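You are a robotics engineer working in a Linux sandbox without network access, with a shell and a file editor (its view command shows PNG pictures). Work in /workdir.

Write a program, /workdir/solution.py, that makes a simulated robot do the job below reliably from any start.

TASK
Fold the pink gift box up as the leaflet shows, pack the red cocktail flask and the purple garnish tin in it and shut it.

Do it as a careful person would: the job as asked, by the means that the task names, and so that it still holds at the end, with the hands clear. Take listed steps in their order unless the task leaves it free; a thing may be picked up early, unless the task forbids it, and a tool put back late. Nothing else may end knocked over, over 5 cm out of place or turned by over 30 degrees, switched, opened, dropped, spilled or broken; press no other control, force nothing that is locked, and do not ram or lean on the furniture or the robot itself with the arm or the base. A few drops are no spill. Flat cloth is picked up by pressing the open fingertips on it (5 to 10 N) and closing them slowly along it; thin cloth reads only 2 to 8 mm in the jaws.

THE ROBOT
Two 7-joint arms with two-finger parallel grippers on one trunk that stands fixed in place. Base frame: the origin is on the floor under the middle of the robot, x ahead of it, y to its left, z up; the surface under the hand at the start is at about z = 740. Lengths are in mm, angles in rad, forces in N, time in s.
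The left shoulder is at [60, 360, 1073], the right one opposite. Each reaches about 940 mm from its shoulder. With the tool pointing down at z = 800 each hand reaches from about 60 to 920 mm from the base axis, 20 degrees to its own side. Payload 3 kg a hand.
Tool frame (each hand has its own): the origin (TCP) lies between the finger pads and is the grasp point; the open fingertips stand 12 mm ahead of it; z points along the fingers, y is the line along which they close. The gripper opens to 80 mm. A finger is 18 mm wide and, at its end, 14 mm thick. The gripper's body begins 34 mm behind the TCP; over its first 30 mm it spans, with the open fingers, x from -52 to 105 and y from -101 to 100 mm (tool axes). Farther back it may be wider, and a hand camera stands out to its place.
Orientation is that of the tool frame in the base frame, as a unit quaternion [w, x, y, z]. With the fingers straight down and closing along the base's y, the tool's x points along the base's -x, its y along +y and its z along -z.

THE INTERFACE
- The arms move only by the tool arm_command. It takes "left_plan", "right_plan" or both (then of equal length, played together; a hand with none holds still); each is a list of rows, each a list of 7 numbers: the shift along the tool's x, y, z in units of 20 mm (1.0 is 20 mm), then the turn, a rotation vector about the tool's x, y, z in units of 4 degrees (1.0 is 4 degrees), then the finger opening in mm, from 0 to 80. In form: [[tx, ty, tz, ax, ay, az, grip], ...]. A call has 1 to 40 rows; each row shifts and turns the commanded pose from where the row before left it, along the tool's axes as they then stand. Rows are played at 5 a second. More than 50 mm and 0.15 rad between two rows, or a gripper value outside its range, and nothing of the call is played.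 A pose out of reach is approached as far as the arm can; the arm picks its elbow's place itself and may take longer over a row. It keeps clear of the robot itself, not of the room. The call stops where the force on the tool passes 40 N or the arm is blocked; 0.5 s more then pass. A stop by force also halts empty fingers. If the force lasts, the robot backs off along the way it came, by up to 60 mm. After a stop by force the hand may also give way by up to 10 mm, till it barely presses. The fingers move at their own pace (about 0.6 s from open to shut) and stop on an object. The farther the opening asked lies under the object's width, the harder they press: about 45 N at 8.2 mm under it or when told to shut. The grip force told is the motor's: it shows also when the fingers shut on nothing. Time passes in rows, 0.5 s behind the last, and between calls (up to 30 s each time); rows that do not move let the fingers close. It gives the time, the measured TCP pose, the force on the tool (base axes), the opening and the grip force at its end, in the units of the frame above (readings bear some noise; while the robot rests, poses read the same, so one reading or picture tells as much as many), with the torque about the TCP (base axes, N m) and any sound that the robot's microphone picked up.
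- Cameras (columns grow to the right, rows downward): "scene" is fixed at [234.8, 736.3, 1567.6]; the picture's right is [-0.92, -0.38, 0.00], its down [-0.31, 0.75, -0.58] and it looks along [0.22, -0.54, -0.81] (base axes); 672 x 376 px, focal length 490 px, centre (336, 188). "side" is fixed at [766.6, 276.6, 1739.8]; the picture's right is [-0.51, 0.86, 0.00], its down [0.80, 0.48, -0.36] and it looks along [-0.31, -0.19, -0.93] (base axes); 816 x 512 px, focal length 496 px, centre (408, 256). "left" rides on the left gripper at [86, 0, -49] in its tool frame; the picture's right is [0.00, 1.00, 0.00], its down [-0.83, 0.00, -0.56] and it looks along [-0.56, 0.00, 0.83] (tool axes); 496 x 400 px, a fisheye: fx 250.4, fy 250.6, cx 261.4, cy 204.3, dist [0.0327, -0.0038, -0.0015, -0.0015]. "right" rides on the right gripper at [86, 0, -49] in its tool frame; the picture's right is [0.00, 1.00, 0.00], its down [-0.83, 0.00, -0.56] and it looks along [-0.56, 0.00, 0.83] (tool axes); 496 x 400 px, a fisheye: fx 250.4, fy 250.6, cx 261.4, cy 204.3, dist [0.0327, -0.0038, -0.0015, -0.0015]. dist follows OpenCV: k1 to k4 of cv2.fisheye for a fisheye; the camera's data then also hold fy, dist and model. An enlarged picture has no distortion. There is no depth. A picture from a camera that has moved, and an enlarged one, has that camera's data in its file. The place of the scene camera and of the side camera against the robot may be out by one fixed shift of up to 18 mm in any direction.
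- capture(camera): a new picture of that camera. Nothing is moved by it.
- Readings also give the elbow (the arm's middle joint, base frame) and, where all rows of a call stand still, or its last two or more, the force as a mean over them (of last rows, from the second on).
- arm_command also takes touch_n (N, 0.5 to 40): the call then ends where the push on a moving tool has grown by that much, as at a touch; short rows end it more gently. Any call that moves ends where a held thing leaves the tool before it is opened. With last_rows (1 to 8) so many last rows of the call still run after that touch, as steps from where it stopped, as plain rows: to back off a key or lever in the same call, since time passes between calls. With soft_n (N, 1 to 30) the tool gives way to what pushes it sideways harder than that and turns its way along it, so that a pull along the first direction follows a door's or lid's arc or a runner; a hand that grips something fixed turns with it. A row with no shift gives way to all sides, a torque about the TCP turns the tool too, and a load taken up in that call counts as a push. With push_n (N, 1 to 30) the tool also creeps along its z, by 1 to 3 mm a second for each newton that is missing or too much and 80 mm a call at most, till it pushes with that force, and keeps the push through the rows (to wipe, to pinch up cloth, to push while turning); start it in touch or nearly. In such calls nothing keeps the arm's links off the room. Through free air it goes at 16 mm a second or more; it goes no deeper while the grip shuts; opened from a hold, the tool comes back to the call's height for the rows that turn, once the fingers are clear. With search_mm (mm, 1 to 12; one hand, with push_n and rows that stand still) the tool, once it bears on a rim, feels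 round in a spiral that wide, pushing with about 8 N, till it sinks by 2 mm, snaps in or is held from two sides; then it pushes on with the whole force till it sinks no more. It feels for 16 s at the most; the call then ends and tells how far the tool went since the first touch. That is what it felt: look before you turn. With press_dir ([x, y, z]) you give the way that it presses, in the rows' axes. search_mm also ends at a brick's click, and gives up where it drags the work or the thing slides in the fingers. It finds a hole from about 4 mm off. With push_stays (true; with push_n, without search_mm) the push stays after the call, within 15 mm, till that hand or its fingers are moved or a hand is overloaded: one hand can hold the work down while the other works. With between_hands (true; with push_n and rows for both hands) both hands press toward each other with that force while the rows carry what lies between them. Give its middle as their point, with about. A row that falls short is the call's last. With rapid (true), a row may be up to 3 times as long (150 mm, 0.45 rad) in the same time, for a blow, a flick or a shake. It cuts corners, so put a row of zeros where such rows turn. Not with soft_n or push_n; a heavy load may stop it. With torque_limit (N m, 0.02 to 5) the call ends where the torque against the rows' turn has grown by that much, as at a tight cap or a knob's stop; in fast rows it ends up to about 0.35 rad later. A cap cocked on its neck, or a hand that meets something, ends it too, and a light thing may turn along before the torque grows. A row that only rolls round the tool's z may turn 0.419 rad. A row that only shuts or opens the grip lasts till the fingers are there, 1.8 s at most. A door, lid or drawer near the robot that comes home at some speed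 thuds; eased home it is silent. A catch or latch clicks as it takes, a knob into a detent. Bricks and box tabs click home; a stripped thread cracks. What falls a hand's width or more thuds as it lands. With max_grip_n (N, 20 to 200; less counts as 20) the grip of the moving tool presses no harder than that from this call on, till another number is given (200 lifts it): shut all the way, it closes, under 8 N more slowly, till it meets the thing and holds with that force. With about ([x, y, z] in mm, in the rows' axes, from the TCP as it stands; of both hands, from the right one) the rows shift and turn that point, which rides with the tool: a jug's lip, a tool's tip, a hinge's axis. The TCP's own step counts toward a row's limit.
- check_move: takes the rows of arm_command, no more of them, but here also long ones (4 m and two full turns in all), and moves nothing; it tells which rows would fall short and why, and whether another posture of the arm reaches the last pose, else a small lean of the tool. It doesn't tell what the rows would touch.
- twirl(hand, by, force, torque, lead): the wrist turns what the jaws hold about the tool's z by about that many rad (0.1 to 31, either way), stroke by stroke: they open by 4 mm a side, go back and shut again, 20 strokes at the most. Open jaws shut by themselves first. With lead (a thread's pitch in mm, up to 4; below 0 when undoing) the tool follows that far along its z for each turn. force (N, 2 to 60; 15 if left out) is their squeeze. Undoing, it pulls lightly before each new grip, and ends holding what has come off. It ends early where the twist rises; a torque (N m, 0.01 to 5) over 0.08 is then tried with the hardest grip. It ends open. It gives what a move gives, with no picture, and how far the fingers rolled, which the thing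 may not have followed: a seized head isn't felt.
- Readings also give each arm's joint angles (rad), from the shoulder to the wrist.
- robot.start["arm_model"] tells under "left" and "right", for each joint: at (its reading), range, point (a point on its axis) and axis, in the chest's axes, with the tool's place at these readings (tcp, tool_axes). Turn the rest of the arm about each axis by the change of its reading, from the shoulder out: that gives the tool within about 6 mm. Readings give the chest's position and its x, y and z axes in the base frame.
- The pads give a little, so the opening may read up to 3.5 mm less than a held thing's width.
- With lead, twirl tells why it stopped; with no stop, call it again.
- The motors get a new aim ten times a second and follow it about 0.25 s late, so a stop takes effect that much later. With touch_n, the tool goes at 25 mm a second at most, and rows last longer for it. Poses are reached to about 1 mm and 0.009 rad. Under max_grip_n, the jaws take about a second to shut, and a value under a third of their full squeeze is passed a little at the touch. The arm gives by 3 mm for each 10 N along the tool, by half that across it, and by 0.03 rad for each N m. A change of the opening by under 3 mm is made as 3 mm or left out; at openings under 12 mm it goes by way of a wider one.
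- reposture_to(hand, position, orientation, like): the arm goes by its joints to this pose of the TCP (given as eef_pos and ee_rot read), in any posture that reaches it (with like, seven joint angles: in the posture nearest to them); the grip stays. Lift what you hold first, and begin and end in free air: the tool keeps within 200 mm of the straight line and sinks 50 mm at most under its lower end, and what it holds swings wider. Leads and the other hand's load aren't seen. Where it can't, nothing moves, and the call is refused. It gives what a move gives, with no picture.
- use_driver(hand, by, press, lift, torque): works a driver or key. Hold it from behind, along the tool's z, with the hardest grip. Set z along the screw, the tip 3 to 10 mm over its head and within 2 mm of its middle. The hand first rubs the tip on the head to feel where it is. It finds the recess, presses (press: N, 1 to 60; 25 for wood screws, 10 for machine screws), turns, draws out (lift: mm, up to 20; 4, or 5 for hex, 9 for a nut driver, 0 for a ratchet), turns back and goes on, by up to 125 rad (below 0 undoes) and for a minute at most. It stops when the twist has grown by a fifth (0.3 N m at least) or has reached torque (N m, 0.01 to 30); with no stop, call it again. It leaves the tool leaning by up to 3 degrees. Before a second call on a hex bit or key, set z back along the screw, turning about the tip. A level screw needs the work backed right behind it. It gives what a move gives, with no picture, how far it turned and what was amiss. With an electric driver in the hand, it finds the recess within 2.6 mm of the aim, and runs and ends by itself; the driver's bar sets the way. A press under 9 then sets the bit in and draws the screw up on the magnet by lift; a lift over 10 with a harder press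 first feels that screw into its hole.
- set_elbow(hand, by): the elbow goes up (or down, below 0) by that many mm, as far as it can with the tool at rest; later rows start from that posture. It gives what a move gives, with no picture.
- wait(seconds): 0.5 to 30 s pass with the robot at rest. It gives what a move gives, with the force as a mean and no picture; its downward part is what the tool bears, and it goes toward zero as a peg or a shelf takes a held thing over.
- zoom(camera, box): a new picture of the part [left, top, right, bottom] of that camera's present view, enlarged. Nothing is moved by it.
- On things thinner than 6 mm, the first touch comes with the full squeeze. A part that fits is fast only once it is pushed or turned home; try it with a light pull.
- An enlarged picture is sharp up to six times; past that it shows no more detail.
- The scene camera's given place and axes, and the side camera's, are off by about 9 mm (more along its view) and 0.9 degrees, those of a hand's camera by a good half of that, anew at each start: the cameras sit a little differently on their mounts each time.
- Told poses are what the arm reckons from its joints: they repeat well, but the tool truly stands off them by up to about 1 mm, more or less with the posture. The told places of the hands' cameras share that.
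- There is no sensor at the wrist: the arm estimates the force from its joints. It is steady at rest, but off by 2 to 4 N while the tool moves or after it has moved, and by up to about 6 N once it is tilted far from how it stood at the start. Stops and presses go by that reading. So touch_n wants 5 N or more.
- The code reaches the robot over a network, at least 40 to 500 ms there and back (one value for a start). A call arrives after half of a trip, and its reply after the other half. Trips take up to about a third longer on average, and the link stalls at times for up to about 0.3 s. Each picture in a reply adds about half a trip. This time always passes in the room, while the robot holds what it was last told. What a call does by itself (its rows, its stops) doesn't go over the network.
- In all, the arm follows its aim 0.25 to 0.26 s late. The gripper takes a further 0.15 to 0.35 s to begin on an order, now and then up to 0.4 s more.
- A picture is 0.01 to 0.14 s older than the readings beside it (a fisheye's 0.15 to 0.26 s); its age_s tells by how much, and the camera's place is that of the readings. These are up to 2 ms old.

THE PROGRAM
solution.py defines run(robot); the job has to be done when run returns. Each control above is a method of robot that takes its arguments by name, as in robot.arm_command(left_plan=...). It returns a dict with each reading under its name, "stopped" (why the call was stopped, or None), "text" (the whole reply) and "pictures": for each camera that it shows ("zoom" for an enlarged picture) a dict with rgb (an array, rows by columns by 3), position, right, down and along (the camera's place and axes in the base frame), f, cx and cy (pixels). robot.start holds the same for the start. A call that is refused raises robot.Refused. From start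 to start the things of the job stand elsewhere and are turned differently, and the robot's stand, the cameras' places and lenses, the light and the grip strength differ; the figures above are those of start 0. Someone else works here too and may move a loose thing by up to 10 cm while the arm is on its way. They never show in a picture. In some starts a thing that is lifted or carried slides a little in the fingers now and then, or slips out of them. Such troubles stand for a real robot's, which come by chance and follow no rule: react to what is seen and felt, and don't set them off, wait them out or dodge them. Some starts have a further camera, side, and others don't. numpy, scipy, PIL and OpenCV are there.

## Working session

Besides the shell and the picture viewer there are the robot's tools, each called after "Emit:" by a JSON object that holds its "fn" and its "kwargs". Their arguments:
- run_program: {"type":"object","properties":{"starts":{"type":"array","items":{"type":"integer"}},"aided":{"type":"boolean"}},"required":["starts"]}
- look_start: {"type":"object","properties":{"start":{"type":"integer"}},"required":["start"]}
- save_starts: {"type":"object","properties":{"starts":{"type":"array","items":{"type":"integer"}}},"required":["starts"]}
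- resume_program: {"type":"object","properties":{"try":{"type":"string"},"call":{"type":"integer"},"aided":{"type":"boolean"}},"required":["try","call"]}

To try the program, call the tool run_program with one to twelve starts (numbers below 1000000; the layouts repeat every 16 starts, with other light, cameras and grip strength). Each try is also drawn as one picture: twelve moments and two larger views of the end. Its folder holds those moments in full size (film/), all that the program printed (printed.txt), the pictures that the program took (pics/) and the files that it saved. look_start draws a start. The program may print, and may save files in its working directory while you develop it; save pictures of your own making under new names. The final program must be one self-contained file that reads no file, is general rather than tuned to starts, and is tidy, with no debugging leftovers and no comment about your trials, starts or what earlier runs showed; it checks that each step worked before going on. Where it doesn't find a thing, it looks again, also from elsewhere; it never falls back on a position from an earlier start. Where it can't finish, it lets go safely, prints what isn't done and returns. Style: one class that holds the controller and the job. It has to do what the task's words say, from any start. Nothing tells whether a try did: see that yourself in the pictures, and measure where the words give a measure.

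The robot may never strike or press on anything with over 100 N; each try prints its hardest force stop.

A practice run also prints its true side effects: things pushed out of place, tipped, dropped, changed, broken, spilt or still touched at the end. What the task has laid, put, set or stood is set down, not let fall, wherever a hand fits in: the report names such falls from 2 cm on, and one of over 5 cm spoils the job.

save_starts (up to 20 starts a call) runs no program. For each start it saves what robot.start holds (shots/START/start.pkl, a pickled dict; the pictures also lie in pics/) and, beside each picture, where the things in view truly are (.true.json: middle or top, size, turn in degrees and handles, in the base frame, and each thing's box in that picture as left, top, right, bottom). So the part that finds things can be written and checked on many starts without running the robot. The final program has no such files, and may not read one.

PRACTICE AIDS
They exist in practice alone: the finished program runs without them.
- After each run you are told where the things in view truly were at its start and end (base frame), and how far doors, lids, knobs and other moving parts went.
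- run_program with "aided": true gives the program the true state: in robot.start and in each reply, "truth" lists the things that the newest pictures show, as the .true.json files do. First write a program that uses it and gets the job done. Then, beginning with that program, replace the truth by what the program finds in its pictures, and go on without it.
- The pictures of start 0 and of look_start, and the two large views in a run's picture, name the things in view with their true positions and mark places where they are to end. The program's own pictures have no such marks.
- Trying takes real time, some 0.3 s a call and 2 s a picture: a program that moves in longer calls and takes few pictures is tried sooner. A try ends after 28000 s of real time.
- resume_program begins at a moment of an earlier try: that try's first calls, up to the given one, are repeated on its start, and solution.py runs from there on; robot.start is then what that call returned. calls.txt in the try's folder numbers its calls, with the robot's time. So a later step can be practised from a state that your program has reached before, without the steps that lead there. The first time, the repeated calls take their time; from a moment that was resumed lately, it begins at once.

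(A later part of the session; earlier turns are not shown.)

```bash
cd /workdir; ls; wc -l src/*.py; cat src/build.sh
```

```text
dev
keep
pics
runs
shots
solution.py
src
start0
   24 src/a2_init.py
  152 src/a_head.py
   47 src/b2_things.py
  248 src/b_see.py
  297 src/c_move.py
  466 src/d_hold.py
  391 src/e_job.py
 1625 total
#!/bin/bash
# build.sh [dev files...]
cd /workdir; cat src/a_head.py src/a2_init.py src/b_see.py src/b2_things.py src/c_move.py src/d_hold.py src/e_job.py "$@" > solution.py
python3 -m pyflakes solution.py 2>/dev/null; python3 -c "compile(open('solution.py').read(),'s','exec')" && wc -l solution.py
```

```bash
cd /workdir; cat src/a_head.py src/a2_init.py
```

```text
"""Fold the pink gift box, pack the flask and the tin, and shut the lid.

Box axes: u runs from the lid end to the front, v across it, z up; the origin
is the middle of the base, on the table. Lengths are in mm, angles in degrees.
"""
from contextlib import suppress
from itertools import islice, product

import cv2
import numpy as np
from scipy.spatial.distance import cdist
from scipy.spatial.transform import Rotation

TABLE = 740.0
UP = np.array([0.0, 0.0, 1.0])
DOWN = np.diag([-1.0, 1.0, -1.0])   # fingers down, camera toward the robot
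HANDS = ('left', 'right')
OTHER = {'left': 'right', 'right': 'left'}
SHOULDER = {'left': np.array([60.0, 360.0]), 'right': np.array([60.0, -360.0])}
PARK = {'left': np.array([450.0, 500.0, 1040.0]), 'right': np.array([440.0, -170.0, 1040.0])}
LOOKOUT = {'left': np.array([440.0, 400.0, 1040.0]), 'right': PARK['right']}
ELBOW_OUT = {'left': 0.3, 'right': 0.1}     # the third joint's angle (rad) at which the arms have most room
CRAMPED, REACH = 345.0, 785.0       # an upright hand works between these distances from its shoulder

TIP = 12.0                          # fingertips ahead of the TCP
PAD_HALF = 8.8                      # half the width of a fingertip
PAD_THICK = 14.3
HAND_BLOCKS = (((-26, 26), (-101, 101), (-95, -34)),    # body, camera and wrist, in the tool's axes
               ((26, 105), (-20, 20), (-70, -34)), ((-40, 40), (-40, 40), (-240, -95)))
CARD_HALF = 1.4                     # half the thickness of the card
CREASE_Z = 1.5                      # creases above the table

WALL = 53.0                         # from the foot crease to the top of a wall
SIDE_V, EAR_U, END_U = 76.5, 78.2, 81.5
LID, WING_V, WING, FLAP = 153.0, 72.3, 44.0, 43.8
FLAP_U = -END_U - WALL - LID
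POSE = ('x', 'y', 'yaw')
MOUNT = {(hand, k): 6.0 if k < 3 else 0.6 for hand in HANDS for k in range(6)}   # how far a camera may be out

THINGS = {'flask': (52.0, 90.0), 'tin': (52.0, 52.0)}   # width and length of the body
SWEEP = {'flask': 74.0, 'tin': 50.0}                    # how far it reaches from the fingers, with a margin
THING_HEIGHT = 18.0
LOW_GRIP, HIGH_GRIP = 3.0, 8.7      # fingertips above the table; a high grip keeps the hand above the box's walls
LEANS = (0, 15, 25, 35, 45)         # a hand that leans reaches farther
LEEWAY = 28.0                       # what the fingers need beside the card
CAP = 19.0                          # of the flask, beyond its body

AREA = ((200.0, 1100.0), (-700.0, 850.0))   # where things are looked for
CELL, FINE_CELL = 5.0, 2.0
MAP_ORIGIN = np.array([340.0, 140.0])       # the base's middle in the map of panels
EDGE_NOISE = 2.0                            # pixels
EDGE_ON = 0.15                              # a panel seen under a flatter angle (rad) shows no pink


def rot(axis, degrees):
    """Rotation matrix about an axis."""
    axis = np.asarray(axis, float)
    return cv2.Rodrigues(axis * (np.radians(degrees) / np.linalg.norm(axis)))[0]


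def unit(degrees):
    """Unit vector in a plane."""
    return np.array([np.cos(np.radians(degrees)), np.sin(np.radians(degrees))])


def upright(heading):
    """Turn of a tool that points down with its camera toward a heading."""
    return rot(UP, heading + 180) @ DOWN


def ramp(value, low, high):
    """0 at low, 1 at high and level beyond them."""
    return np.clip((value - low) / (high - low), 0, 1)


def part(kind, sign):
    """Name of the panel of a pair that lies on the given side of v."""
    return kind + ('+' if sign > 0 else '-')


def blank_panels():
    """The flat blank: name -> (parent, point on the crease, way out, outline).

    The side of an outline that closes it, last corner to first, is its crease.
    """
    def both(half):
        return half + [(u, -v) for u, v in half[::-1]]

    panels = {
        'base': (None, None, None, both([(-81.5, 76.5), (81.5, 76.5)])),
        'front': ('base', (81.5, 0), (1, 0), both([(81.5, 77.8), (134.5, 77.8)])),
        'rim': ('front', (134.5, 0), (1, 0), both([(134.5, 75.0), (141.3, 75.0)])),
        'inner': ('rim', (141.3, 0), (1, 0), both(
            [(141.3, 73.8), (191.4, 70.8), (191.4, 59), (194.4, 57), (194.4, 26), (191.4, 24)])),
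        'back': ('base', (-81.5, 0), (-1, 0), both([(-81.5, 76.3), (-134.5, 76.3)])),
        'lid': ('back', (-134.5, 0), (-1, 0), both([(-134.5, 73.0), (-288.3, 73.0)])),
        'flap': ('lid', (-288.0, 0), (-1, 0), both([(-288.3, 67), (-332.1, 55.3)])),
    }
    side = [(-78.2, 76.5), (-78.2, 129.3), (78.2, 129.3), (78.2, 76.5)]
    wing = [(-141.8, 72.3), (-143.8, 81), (-150.2, 90), (-160.3, 99), (-174, 108),
            (-190, 116.3), (-263.8, 116.3), (-281, 72.3)]
    for sv in (1, -1):
        panels[part('side', sv)] = ('base', (0, sv * SIDE_V), (0, sv), [(u, sv * v) for u, v in side])
        panels[part('wing', sv)] = ('lid', (0, sv * WING_V), (0, sv), [(u, sv * v) for u, v in wing])
        for su, kind, end in ((1, 'front ear', 137.3), (-1, 'back ear', 139.0)):
            ear = [(78.2, 79.5), (end, 79.5), (end, 117.3), (end - 19.8, 127.5), (78.2, 127.5)]
            panels[part(kind, sv)] = (part('side', sv), (su * EAR_U, 0), (su, 0),
                                      [(su * u, sv * v) for u, v in ear])
    return panels


def outline_samples(panels, spacing=7.0):
    """Points along all outlines, with their tangents and outward normals.

    'kind' is 0 at a corner, 1 on a crease, 2 on a cut edge and 3 in a tab slot.
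    """
    rows = []
    for index, (parent, _, _, outline) in enumerate(panels.values()):
        corners = np.array(outline, float)
        winding = np.sign(cv2.contourArea(corners.astype(np.float32), True))
        for k, start in enumerate(corners):
            step = corners[(k + 1) % len(corners)] - start
            length = np.linalg.norm(step)
            along = step / length
            out = winding * np.array([along[1], -along[0]])
            joined = any(p[0] == list(panels)[index] and out @ p[2] > 0.99 for p in panels.values())
            kind = 1 if joined or parent is None or k == len(corners) - 1 else 2
            count = int(round(length / spacing))
            rows.append([*start, *along, *out, index, 0])
            rows += [[*(start + step * (j + 0.5) / count), *along, *out, index, kind] for j in range(count)]
    rows += [[74.5, sv * v, 0, 1, 1, 0, 0, 3] for sv in (1, -1) for v in np.arange(28, 57, spacing)]
    rows = np.array(rows)

    def spatial(first):
        return np.column_stack([rows[:, first:first + 2], np.zeros(len(rows))])
    return {'at': spatial(0), 'along': spatial(2), 'out': spatial(4),
            'panel': rows[:, 6].astype(int), 'kind': rows[:, 7].astype(int)}


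PANELS = blank_panels()
SAMPLES = outline_samples(PANELS)
OPEN_BOX = {**dict.fromkeys(PANELS, 90.0), 'back': 40.0, 'lid': 0.0, 'flap': 50.0}    # as it stands to be packed
RINGS = [np.flatnonzero((SAMPLES['panel'] == i) & (SAMPLES['kind'] < 3)) for i in range(len(PANELS))]


def read(image, pixels):
    """Values of an image at sub-pixel places; zero outside of it."""
    grid = (np.asarray(pixels, np.float32) - 0.5).reshape(-1, pixels.shape[-2], 2)
    values = cv2.remap(image, grid[..., 0], grid[..., 1], cv2.INTER_LINEAR)
    return values.reshape(pixels.shape[:-1] + image.shape[2:])


class GiftBoxJob:
    """Sees with the two hand cameras, moves both arms and does the job step by step.

    One hand holds the card while the other folds a panel. Card springs back, so
    panels are bent past their place and held there for a while.
    """

    def __init__(self, robot):
        self.robot = robot
        self.reading = robot.start
        self.aim = {hand: self.pose(hand) for hand in HANDS}
        self.opening = {hand: float(np.clip(self.reading[hand + '_gripper_width'], 0, 80)) for hand in HANDS}
        self.home = {}              # each arm's joint angles at its place of rest
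        self.holder = None          # the hand that holds the card
        self.pinching = False       # whether it does so by the near side wall, or by pressing
        self.clicks = self.tries = 0
        self.cast = {}              # the table's colour in each camera
        self.state = dict.fromkeys([*POSE, *PANELS, *MOUNT], 0.0)
        self.edge = self.table_end = self.station = None
        self.things = {}
        self.panel_map = np.zeros((280, 540), np.float32)
        for index, panel in enumerate(PANELS.values()):
            cv2.fillPoly(self.panel_map, [np.rint(panel[3] + MAP_ORIGIN - 0.5).astype(np.int32)], index + 1)
```

```bash
cd /workdir; cat src/d_hold.py
```

```text
    # ------------------------------------------------------------ holding and moving the box

    def press(self, hand, spot, azimuth, lean, opening, level=2.8):
        """Press the fingertips on the card with about 25 N and leave them there."""
        def above(height):
            return self.on_tips((*spot, level + height), azimuth, lean)
        self.approach(hand, above(70), opening)
        self.move(hand, [above(5.2)], rest=1)
        unloaded = self.force(hand)[2]
        self.move(hand, [above(-0.3)], step=1.4)
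        self.holder, self.pinching = hand, False
        place, axes = self.aim[hand]
        homeward = np.array([*(SHOULDER[hand] - place[:2]), 0])
        downward = 0.28 * homeward / np.linalg.norm(homeward) - UP   # a loaded arm slides outward
        depth = 6.0
        for _ in range(3):
            self.move(hand, [(place + downward * depth, axes)], step=1.2, rest=1)
            missing = 25 - (self.force(hand)[2] - unloaded)
            if missing < 3:
                return
            depth += min(8, missing / 2)
        if missing > 12:
            raise RuntimeError('the fingers press on nothing')

    def pinch_side(self, hand, u, azimuth, radius=47.0, lean=0.0):
        """Take the near side wall between the fingers; gives the angle at which the tool stands."""
        def goal(back):
            angle = min(self.state[self.side(1)], 90.0)
            tilt = max(angle, 56.0)     # any flatter, and the hand would meet the table
            axes = self.astride(u, azimuth, tilt, radius, lean)[1]
            return self.astride(u, azimuth, (2 * angle + tilt) / 3, radius, lean)[0] - axes[:, 2] * back, axes
        self.approach(hand, goal(60), 36)
        self.move(hand, [goal(35), goal(0)], rest=1)
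        self.holder, self.pinching = hand, True
        if not 1.2 < self.grip(hand, 0) < 5:
            raise RuntimeError('the fingers missed the side wall')
        return np.clip(self.state[self.side(1)], 56, 90)

    def swing_side(self, hand, u, azimuth, first, last, radius=47.0, lean=0.0):
        """Turn the near side wall, held in the fingers, about its crease."""
        angles = np.linspace(first, last, int(abs(last - first) / 6) + 2)[1:]
        self.move(hand, [self.astride(u, azimuth, a, radius, lean) for a in angles], rest=1)
        self.state[self.side(1)] = last

    def clamp(self, hand):
        """One hand holds the near side wall upright and down; the other is ready at its end."""
        if self.holder == hand and self.pinching:
            return
        self.release()
        self.look(OTHER[hand], self.side(1))
        u, azimuth, lean = (48, 0, 30) if hand == 'left' else (-56, 180, -20)
        tilt = self.pinch_side(hand, u, azimuth, 42, lean)
        self.swing_side(hand, u, azimuth, tilt, 90, 42, lean)
        self.swing_side(hand, u, azimuth, 90, 90, 38, lean)
        self.observe(OTHER[hand])

    def carry(self, hand, centre, goal, degrees, step=15.0):
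        """Turn the held box about a point of it while that point goes to a goal."""
        start, way = self.aim[hand], []
        for share in np.linspace(0, 1, 9 + int(abs(degrees) / 8))[1:]:
            place, axes = self.swung(start, centre, UP, degrees * share)
            way.append((place + (goal - centre) * share, axes))
        if not self.feasible((hand, way)):
            raise RuntimeError('the box cannot be taken there')
        x, y, _ = goal + rot(UP, degrees) @ (self.at(0, 0, 0) - centre)
        self.move(hand, way, step=step, turn=0.07, rest=1)
        self.state.update(x=x, y=y, yaw=(self.state['yaw'] + degrees) % 360)

    def square_up(self, shift=0.0):
        """Slide the box by its near side wall to the place where both arms can work on it."""
        def askew():
            return 180 - 90 * self.facing - self.state['yaw'] % 360
        goal = np.array([*self.station, TABLE]) + [0, shift, 0]
        for _ in range(3):
            if np.all(np.abs(goal - self.at(0, 0, 0)) < [11, 13, 1]) and abs(askew()) < 4:
                return
            self.release()
            angle = max(self.state[self.side(1)], 56)
            holds = [('right', -55, 180, 0), ('right', -60, 180, -15)]
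            holds.insert(0 if angle > 66 else 2, ('left', 0, 0, 0))
            first = self.tries % 2 if self.state['back'] < 8 else 0     # a raised lid is in the right hand's way
            for hand, u, azimuth, lean in holds[first:] + holds[:first]:
                self.park(OTHER[hand])
                over, pinch = (self.astride(u, azimuth, angle, radius, lean) for radius in (107, 47))
                place, axes = self.swung(pinch, self.at(0, 0, 0), UP, askew())
                way = next(self.routes(hand, over, 36)) + [pinch, (place + goal - self.at(0, 0, 0), axes)]
                if self.feasible((hand, way)):
                    break
            else:
                raise RuntimeError('neither hand can bring the box to its place')
            self.pinch_side(hand, u, azimuth, lean=lean)
            self.carry(hand, self.at(0, 0, 0), goal, askew())
            self.release()
            self.look(hand, self.side(1))
        raise RuntimeError('the box does not come to its place')

    def turn_round(self):
        """Lift the blank by a side wall and turn it so that its lid lies to the right."""
        self.square_up()
        self.release()
        self.park('right')
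        tilt = self.pinch_side('left', 60, 0)
        self.swing_side('left', 60, 0, tilt, tilt - 5)
        middle = self.at(60, 0, 0)
        clear = np.array([self.edge + 40, middle[1], TABLE + 35])    # of what stands farther back
        down = np.array([self.edge + 88, self.station[1] - 60, TABLE])
        stops = [middle, middle + UP * 35, clear, clear, down + UP * 35, down + UP]
        askew = 270 - self.state['yaw']
        for start, goal, degrees in zip(stops, stops[1:], (0, askew, 180, 0, 0)):
            self.carry('left', start, goal, degrees)
        self.release()
        self.look('left', self.side(1), self.side(-1))

    # ------------------------------------------------------------ folding

    def fold(self, hand, name, crease, out, along, azimuth, length, opening, top, seconds, spread=None):
        """Fold a panel of the held card up to the top angle and keep it there for some seconds.

        The crease is given by a point, the way out from it and the way along it.
        With spread, the fingers open wide and move that far back along the panel.
        """
        crease, out, along = (self.axes @ [*vector, 0.0] for vector in (crease, out, along))
        level = self.tool((0, 0, 0), azimuth)[1]
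        half = (opening + PAD_THICK) / 2
        corner = np.array([-PAD_HALF * np.sign(level[:, 0] @ out), half * np.sign(level[:, 1] @ along), TIP])

        def finger(which, distance, height, roll=0.0, lead=0.0):
            """Pose with a fingertip that far out; roll lifts finger 1, and lead puts it ahead."""
            axes = rot(np.cross(out, along), lead) @ rot(np.cross(along, UP), roll) @ level
            tip = self.at(0, 0, height) + crease + out * distance + along * half * which
            return tip - axes @ (corner * [1, which, 1]), axes

        def bent(angle):
            share = 0.0 if spread is None else ramp(angle, 55, 95)
            wider = (80 - opening) * share
            if angle >= 90:
                distance, height = (length - 10) * unit(angle) + CARD_HALF * unit(angle - 90) + [0, CREASE_Z]
            else:
                distance = length * unit(angle)[0] + CARD_HALF
                height = np.interp(angle, (49, 90), (0.62 * length, length - 10 + CREASE_Z))
            place, axes = finger(-1, distance, height)
            return place - along * ((spread or 0) * share + wider / 2), axes, opening + wider

        angle = self.state[name]
        if angle < 20:
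            self.prise(hand, finger, length, opening)
        else:
            distance, height = length * unit(angle)
            self.travel(hand, finger(-1, max(distance, 0) + 8, min(0.57 * length, height - 10)), opening)
        first = max(56, min(angle, top))
        self.move(hand, [bent(a) for a in np.linspace(first, top, int((top - first) / 6) + 2)], step=10, rest=1)
        self.dwell(seconds)
        place, axes, _ = bent(min(top, 90))
        place = place + out * (8 + length * max(0, unit(0.52 * top)[0]))
        self.move(hand, [bent(a) for a in np.arange(top, 95, -15)] + [(place, axes), (place + UP * 60, axes)], step=14)
        self.state[name] = 0.56 * top

    def prise(self, hand, finger, length, opening):
        """Lift the edge of a flat panel by friction with one finger and slip the other under it."""
        bite, lift, lead = 5.5 + self.tries, 7.0, 3.0
        outside = length + 5
        self.travel(hand, finger(1, outside, 6, -1, lead), opening)
        self.move(hand, [finger(1, outside, z, -1, lead) for z in (6, -2.5)], step=1.3)
        floor = self.tip_height(hand)
        if floor < -1.3:        # the panel juts out over the table's edge
            x, y, _ = self.aim[hand][0]
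            floor = -1.0 if max(self.edge - x, self.table_end - y) > 28 else 0.5 + 0.4 * self.tries
        self.move(hand, [finger(1, r, floor + 0.3, -1, lead) for r in np.linspace(outside, length - bite, 12)])
        roll = np.degrees(np.arcsin((lift - 1) / (opening + PAD_THICK)))
        inner = np.sqrt(length ** 2 - lift ** 2) - bite
        way = [finger(1, length - bite, floor + lift / 2, (roll - 1) / 2, lead),
               finger(1, inner, floor + lift, roll, lead), finger(1, inner, floor + lift, roll),
               finger(-1, inner, floor + 1.5, roll, -lead)]
        for angle in range(17, 50, 8):
            cos, sin = unit(angle)
            fade = (49 - angle) / 40
            way.append(finger(-1, (length - bite) * cos, min(0.62 * length, length * sin - lift + 1),
                              roll * fade, -lead * fade))
        self.move(hand, way)

    def first_holds(self):
        """Ways to hold the flat blank that leave its near side to the other hand, the best first."""
        for hold_u, hold_v, lean, work_u in ((-45, -25, -35, 30), (-30, -52, -35, 20), (-60, -25, -45, 20)):
            for holder, sign in (('right', 1), ('left', -1)):
                hold = (hold_u * sign, hold_v), 90 - 90 * sign, lean * sign
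                over, down = (self.on_tips((*hold[0], z), *hold[1:]) for z in (120, -5))
                work = [self.tool((work_u * sign, v, z), 90) for v, z in ((150, 130), (143, 0), (115, 28), (88, 38))]
                if self.feasible((holder, next(self.routes(holder, over, 80)) + [down]), (OTHER[holder], work)):
                    yield holder, hold, work_u * sign, sign

    def raise_near_side(self):
        self.release()
        self.park()
        choice = next(self.first_holds(), None)
        if not choice:
            raise RuntimeError('the blank is out of reach')
        holder, hold, u, sign = choice
        self.press(holder, *hold, 80)
        self.look(OTHER[holder])
        self.fold(OTHER[holder], self.side(1), (u, SIDE_V), (0, 1), (sign, 0), 90, WALL, 60, 84, 4)
        self.look(OTHER[holder], self.side(1))

    def raise_far_side(self):
        self.release()
        self.square_up()
        self.look('left')
        self.press('right', (-40, 50), 180, -20, 16)
        self.observe('left')
        self.fold('left', self.side(-1), (38, -SIDE_V), (0, -1), (-1, 0), 90, WALL, 40, 85, 2)
        self.look('left', self.side(-1))

    def set_sides(self):
        """Bend both side walls far inward, so that they stay nearly upright."""
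        self.release()
        self.square_up()
        self.look('left')
        tilt = self.pinch_side('right', -40, 180)
        self.swing_side('right', -40, 180, tilt, 127)
        self.dwell(8)
        self.swing_side('right', -40, 180, 127, 78)
        self.release()
        self.clamp('right')
        self.observe('left', self.side(-1))
        self.fold('left', self.side(-1), (45, -SIDE_V), (0, -1), (1, 0), 90, WALL, 0, 135, 8)
        self.look('left', self.side(-1))
        self.release()
        self.look('right', self.side(1))

    def fold_ear(self, name, su, sv):
        """Sweep an ear round into the box with the closed fingers."""
        hand = 'left' if su > 0 else 'right'
        if self.holder != OTHER[hand]:
            self.square_up()
            self.clamp(OTHER[hand])
        height = 23 if sv > 0 else 15
        cos, sin = unit(self.state[self.side(sv)])
        crease = np.array([EAR_U * su, sv * (SIDE_V + height * cos / sin), height])

        def behind(angle, gap=0.0):
            ahead, outward = (np.array([*(unit(a) * [su, -sv]), 0]) for a in (angle, angle - 90))
            rest = (90 - angle) * (sv < 0)
            azimuth = 90 - su * (90 + rest)
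            x, y, _ = np.abs(self.tool(crease, azimuth)[1].T @ self.axes @ outward)
            offset = CARD_HALF + gap + PAD_HALF * x + 19 * y
            point = crease + 40 * ahead + offset * outward
            cramped = max(0, CRAMPED - np.linalg.norm(self.at(*point)[:2] - SHOULDER[hand]))
            aside = su * 9 * ramp(angle, 70, 130) * (sv > 0)    # from the holding hand
            return self.tool(point, azimuth, aside, sv * max(0, rest) / 15 - cramped / 3.6)
        self.travel(hand, behind(0, 10 + (WALL + 1 - height) * max(0, cos)), 0)
        self.move(hand, [behind(a) for a in np.linspace(0, 142, 19)], turn=0.145, rest=1)
        self.dwell(7)
        self.move(hand, [behind(a) for a in np.linspace(142, 90, 5)] + [behind(90, 20)])
        self.state[name] = 82.0
        self.look(hand, name)

    def raise_front(self):
        """Tip the box, slip a finger under the front strip and stand the front wall up."""
        self.clamp('right')
        held = self.aim['right']
        tipped = [self.swung((held[0] + UP * 4, held[1]), self.at(-79, 0, 0), self.axes[:, 1], -angle)
                  for angle in np.linspace(0, 14, 5)]
        self.travel('left', self.along_u(225, 20, 42, 40))
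        self.move('right', tipped, rest=1)
        self.move('left', [self.along_u(160, 20, 42, 40)], step=15, rest=1)
        self.move('right', tipped[::-1] + [held], rest=1)
        arc = (25, 80, 42), (37, 78, 40), (50, 76, 34), (62, 74, 26), (75, 72, 16), (88, 72, 8), (94, 72, 6)
        self.move('left', [self.along_u(*(radius * unit(angle) + [END_U, CREASE_Z]), lean, 40)
                           for angle, radius, lean in arc], rest=1)
        self.dwell(5)
        self.move('left', [self.along_u(*pose, 40) for pose in ((100, 76, 6), (150, 85, 10), (190, 130, 20))])
        self.state['front'] = 50.0
        self.look('left', 'front')

    def roll_front(self):
        """Roll the inner wall over the front ears, squeeze it against the front wall and lock its tabs."""
        def rolled(rim, inner, radius, lean, gap=None):
            """The outer finger lies on the inner wall; given a gap, the other one closes in behind the front."""
            hinge = np.array([END_U, WALL + CREASE_Z]) + 6.8 * unit(90 + rim)
            normal, closing = unit(rim + inner), unit(-lean)
            point = hinge + radius * unit(90 + rim + inner) + CARD_HALF * normal
            point += PAD_THICK * closing * (normal @ closing > 0.1)
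            opening = 55.0 if gap is None else float(([83 + gap, 55] - point) @ closing)
            return *self.along_u(*point, lean, -opening / 2), opening

        def squeeze(pose, step=6):
            """The wall gives way between the fingers, which the robot takes for a loss of grip."""
            for _ in range(4):
                try:
                    return self.move('left', [pose], step=step, rest=3)
                except RuntimeError as stop:
                    if 'left the tool' not in str(stop):
                        raise
        self.clamp('right')
        if self.state['rim'] < 10:
            way = [self.along_u(u, z, 20, -27.5 - PAD_THICK) for u, z in ((178, 60), (150, 66), (120, 74), (95, 75))]
            self.travel('left', way[0], 55)
            self.move('left', way[1:] + [rolled(0, 0, 14, 20)], step=12)
            self.move('left', [rolled(*fold, 20) for fold in ((15, 8, 14), (30, 10, 15), (45, 10, 19))], step=3, rest=1)
            self.move('left', [rolled(*fold, 20) for fold in ((54, 12, 30), (58, 14, 38))], step=5, rest=1)
            # drawing back eases the front wall off the ears, which would else stand under the strip
            folds = (62, 14, 31), (72, 14, 30), (85, 17, 31)
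            self.move('left', [rolled(*fold, 20) for fold in folds], step=4, rest=1)
        else:       # the strip is bent already and has sprung back
            way = [self.along_u(u, z, lean, 40) for u, z, lean in ((150, 36, 32), (112, 38, 30), (85, 42, 22))]
            self.travel('left', way[0])
            self.move('left', way[1:], step=8, rest=1)
        self.state.update(rim=55.0, inner=55.0)
        for fold in ((92, 23, 38, 16, 3), (92, 38, 41, 12, 1), (92, 53, 42, 7, 0)):
            squeeze(rolled(*fold))
        self.release()
        self.travel('right', self.viewpoint('right'))
        for firmness in (2, 5, 8):      # leaning inward, the fingers lift the tabs as they drag over the base
            for fold in ((95, 62, 45, -16, 0), (70, 110, 46, -16, -firmness), (70, 110, 43, -6, -firmness),
                         (70, 110, 42, 0, -2)):
                squeeze(rolled(*fold))
            if self.width('left') < 12:
                squeeze(self.along_u(78.1, 1, 0, 0), 2)     # the palm presses the tabs into their slots
            if self.clicks:
                break
        self.grip('left', 40)
        if self.clicks:     # free of the fingers, the inner wall can sink the rest of the way
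            self.rise('left', 3)
            squeeze(self.along_u(77, 0, 0, 0), 2)
        self.rise('left', 100)
        if self.clicks:
            walls = ['front', 'rim', 'inner'] + [part(kind, sv) for kind in ('side', 'front ear') for sv in (1, -1)]
            self.state.update(dict.fromkeys(walls, 90.0))
        self.look('left', 'front')

    def crease_wing(self, sv):
        """Bend a wing of the lid so far that it stays upright."""
        name = part('wing', sv)
        self.release()
        self.square_up()
        self.look('right', end=True)
        self.press('left', (-178, -45 * sv), 180, 35, 0)
        self.observe('right')
        detour = [self.tool((-370, -121, 140), 90)] if sv < 0 else []     # round the left arm
        self.move('right', detour, rest=1)
        self.fold('right', name, (-226, sv * WING_V), (0, sv), (1, 0), 90, WING, 24, 158, 16, 26)
        self.move('right', detour, rest=1)
        self.release()
        self.look('right', part('wing', 1), part('wing', -1), end=True)

    def crease_flap(self):
        self.release()
        self.look('right', end=True)
        self.press('left', (-178, 0), 180, 35, 60)
        self.observe('right')
        self.fold('right', 'flap', (FLAP_U, 0), (-1, 0), (0, 1), 180, FLAP, 50, 90, 3)
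        self.release()
        self.look('right', 'flap', end=True)

    def raise_back(self):
        """Take the flap between the fingers and, with the lid kept taut, swing the back wall upright."""
        def holding(angle, lean, taut=0.0, radius=24.0):
            crease = np.array([-END_U, CREASE_Z]) + (WALL + LID + taut) * unit(180 - angle)
            return self.along_u(*(crease + radius * unit(90 - lean)), lean, 0, v=-44)
        self.square_up()
        self.clamp('left')
        start = self.state['back']
        lean = max(-20, start + self.state['flap'] - 90)
        self.travel('right', holding(start, lean, radius=64), 60)
        self.move('right', [holding(start, lean)], step=15, rest=1)
        if not 1.2 < self.grip('right', 0) < 5:
            raise RuntimeError('the fingers missed the flap')
        self.move('right', [holding(*pose, 4) for pose in np.linspace((start, lean), (96, 0), 14)], step=13, rest=1)
        self.dwell(14)
        self.move('right', [holding(*pose, 1) for pose in np.linspace((96, 0), (46, 46), 8)], step=25, rest=1)
        self.dwell(3)       # this bends the flap in again
        self.move('right', [holding(*pose, 1) for pose in np.linspace((46, 46), (44, 8), 4)], step=25, rest=1)
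        self.state.update(back=44.0, flap=52.0)
        self.let_go('right', 50, 45, 10)
        self.look('right', 'back', 'flap')

    # ------------------------------------------------------------ shutting

    def lid_slope(self):
        """How far the lid stands open."""
        return 180 - self.state['back'] - self.state['lid']

    def on_lid(self, slope, rear=None, lean=25.0):
        """Pose with one finger on the lid at this slope and, if given, the other one at u = rear."""
        closing, normal = unit(lean), unit(90 + slope)
        hinge = np.array([-81.0, WALL + CREASE_Z]) + CARD_HALF * normal
        if rear is None:
            point = hinge + 138 * unit(slope) - (80 + PAD_THICK) * closing
        else:
            point = rear, hinge[1] + max(-(rear - hinge[0] + span * closing[0]) * normal[0] / normal[1]
                                         - span * closing[1] for span in (80, 80 + PAD_THICK))
        return self.along_u(*point, -lean, -40)

    def bring_lid_over(self):
        """Push the lid up from behind and over the box, while the left hand holds the box."""
        def behind(slope, opening):
            bent = (rest - slope) * (0.08 if lid < 15 else 0.45)    # a crease that was bent before gives more
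            hinge = np.array([-END_U, CREASE_Z]) + WALL * unit(max(90, slope + lid + bent))
            lean = -np.clip(slope - flap - 42, 25, 68)              # so that the flap stays clear of the palm
            if slope > 98:
                point = hinge + (LID + CARD_HALF) * unit(slope) - 12 * unit(79 - lean)
            else:
                point = hinge + 138 * unit(slope) + CARD_HALF * unit(90 + slope)
            return *self.along_u(*point, lean, opening / 2 + PAD_THICK), opening
        self.square_up()
        self.clamp('left')
        self.observe('right', 'back', 'lid', 'flap')
        lid, flap, rest = self.state['lid'], self.state['flap'], self.lid_slope()
        way = [behind(slope, 80 * (1 - ramp(slope, 84, 98)))
               for slope in np.linspace(rest + 8, 68, int((rest - 60) / 6) + 2)]
        place, axes, opening = way[0]
        self.travel('right', (place - axes[:, 2] * 70, axes), opening, lowest=280)
        self.move('right', way, step=12, rest=1)
        self.state.update(back=90.0, lid=22.0)
        self.holder = None
        place, axes = self.pose('left')[0], self.aim['left'][1]
        self.move('left', [(place, axes)])
        self.grip('left', 30)
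        self.move('left', [(place - axes[:, 2] * 35, axes), (*self.tool((220, 20, 130), 0, 25), 80)])

    def lower_lid(self):
        """Bring the lid down, wings inside, until its flap is just above the front wall."""
        if self.lid_slope() > 62:
            self.bring_lid_over()
        else:
            self.travel('left', self.tool((220, 20, 130), 0, 25))
            self.travel('right', self.on_lid(max(self.lid_slope() + 10, 30), -97))
        slopes = [a for a in (55, 50, 45, 38, 30, 24) if a < max(self.lid_slope() + 10, 30)]
        self.move('right', [self.on_lid(a, -97) for a in slopes], step=8, rest=1)
        self.move('right', [self.on_lid(20, rear, 27.5) for rear in (-92, -82.9)], step=4, rest=1)
        self.state.update(back=90.0, lid=69.0)

    def tuck_flap(self):
        """Lower the lid further while one finger steers its flap in behind the front wall."""
        def tip_at(u, z):
            return self.tool((u, 0, z), 0, 25, spot=(-PAD_HALF, 0, TIP))

        def on_flap(angle, radius, gap=0.0):
            crease = np.array([-END_U, WALL + CREASE_Z]) + LID * unit(20)
            return tip_at(*(crease + radius * unit(20 - angle) + (CARD_HALF + gap) * unit(110 - angle)))
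        self.observe('left', 'lid')
        if not 60 < self.state['lid'] < 80:
            raise RuntimeError('the lid has not come down')
        self.aim['left'] = self.pose('left')
        self.move('left', [(*on_flap(25, 34, 22), 0), on_flap(40, 34, 4)], step=15)
        self.move('left', [on_flap(*pose) for pose in ((60, 36), (75, 35), (95, 34), (113, 33))], step=5, rest=1)
        unloaded = self.force('right')[2]
        for slope, u, z in ((16, 61, 72), (12, 64, 68), (9, 69, 66)):
            self.play({'right': [self.on_lid(slope, -82.9, slope + 7.5)], 'left': [tip_at(u, z)]},
                      step=4, turn=0.03, rest=1)
        self.move('left', [self.tool((100, 0, 80), 0, 25), self.tool((160, 0, 120), 0, 25)], step=12)
        return self.force('right')[2] - unloaded < 12

    def shut_lid(self):
        """Shut the lid and hold it down until the card has settled."""
        ajar = self.lid_slope() < 14
        if ajar:
            self.travel('right', self.on_lid(20, -88, 27.5))
        else:
            self.lower_lid()
        if ajar or self.tuck_flap():
            self.move('right', [self.on_lid(a, -82.9, a + 7.5) for a in (9, 5, 2, 0.5)], step=3, turn=0.02, rest=1)
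            self.dwell(8)
        place, axes = self.aim['right']
        self.move('right', [(place + self.axes @ shift, axes) for shift in ((-5, 0, 10), (-20, 0, 100))], step=8)
        self.state.update(back=89.0, lid=91.0, flap=88.0)
        self.look('right', 'back', 'lid')
```

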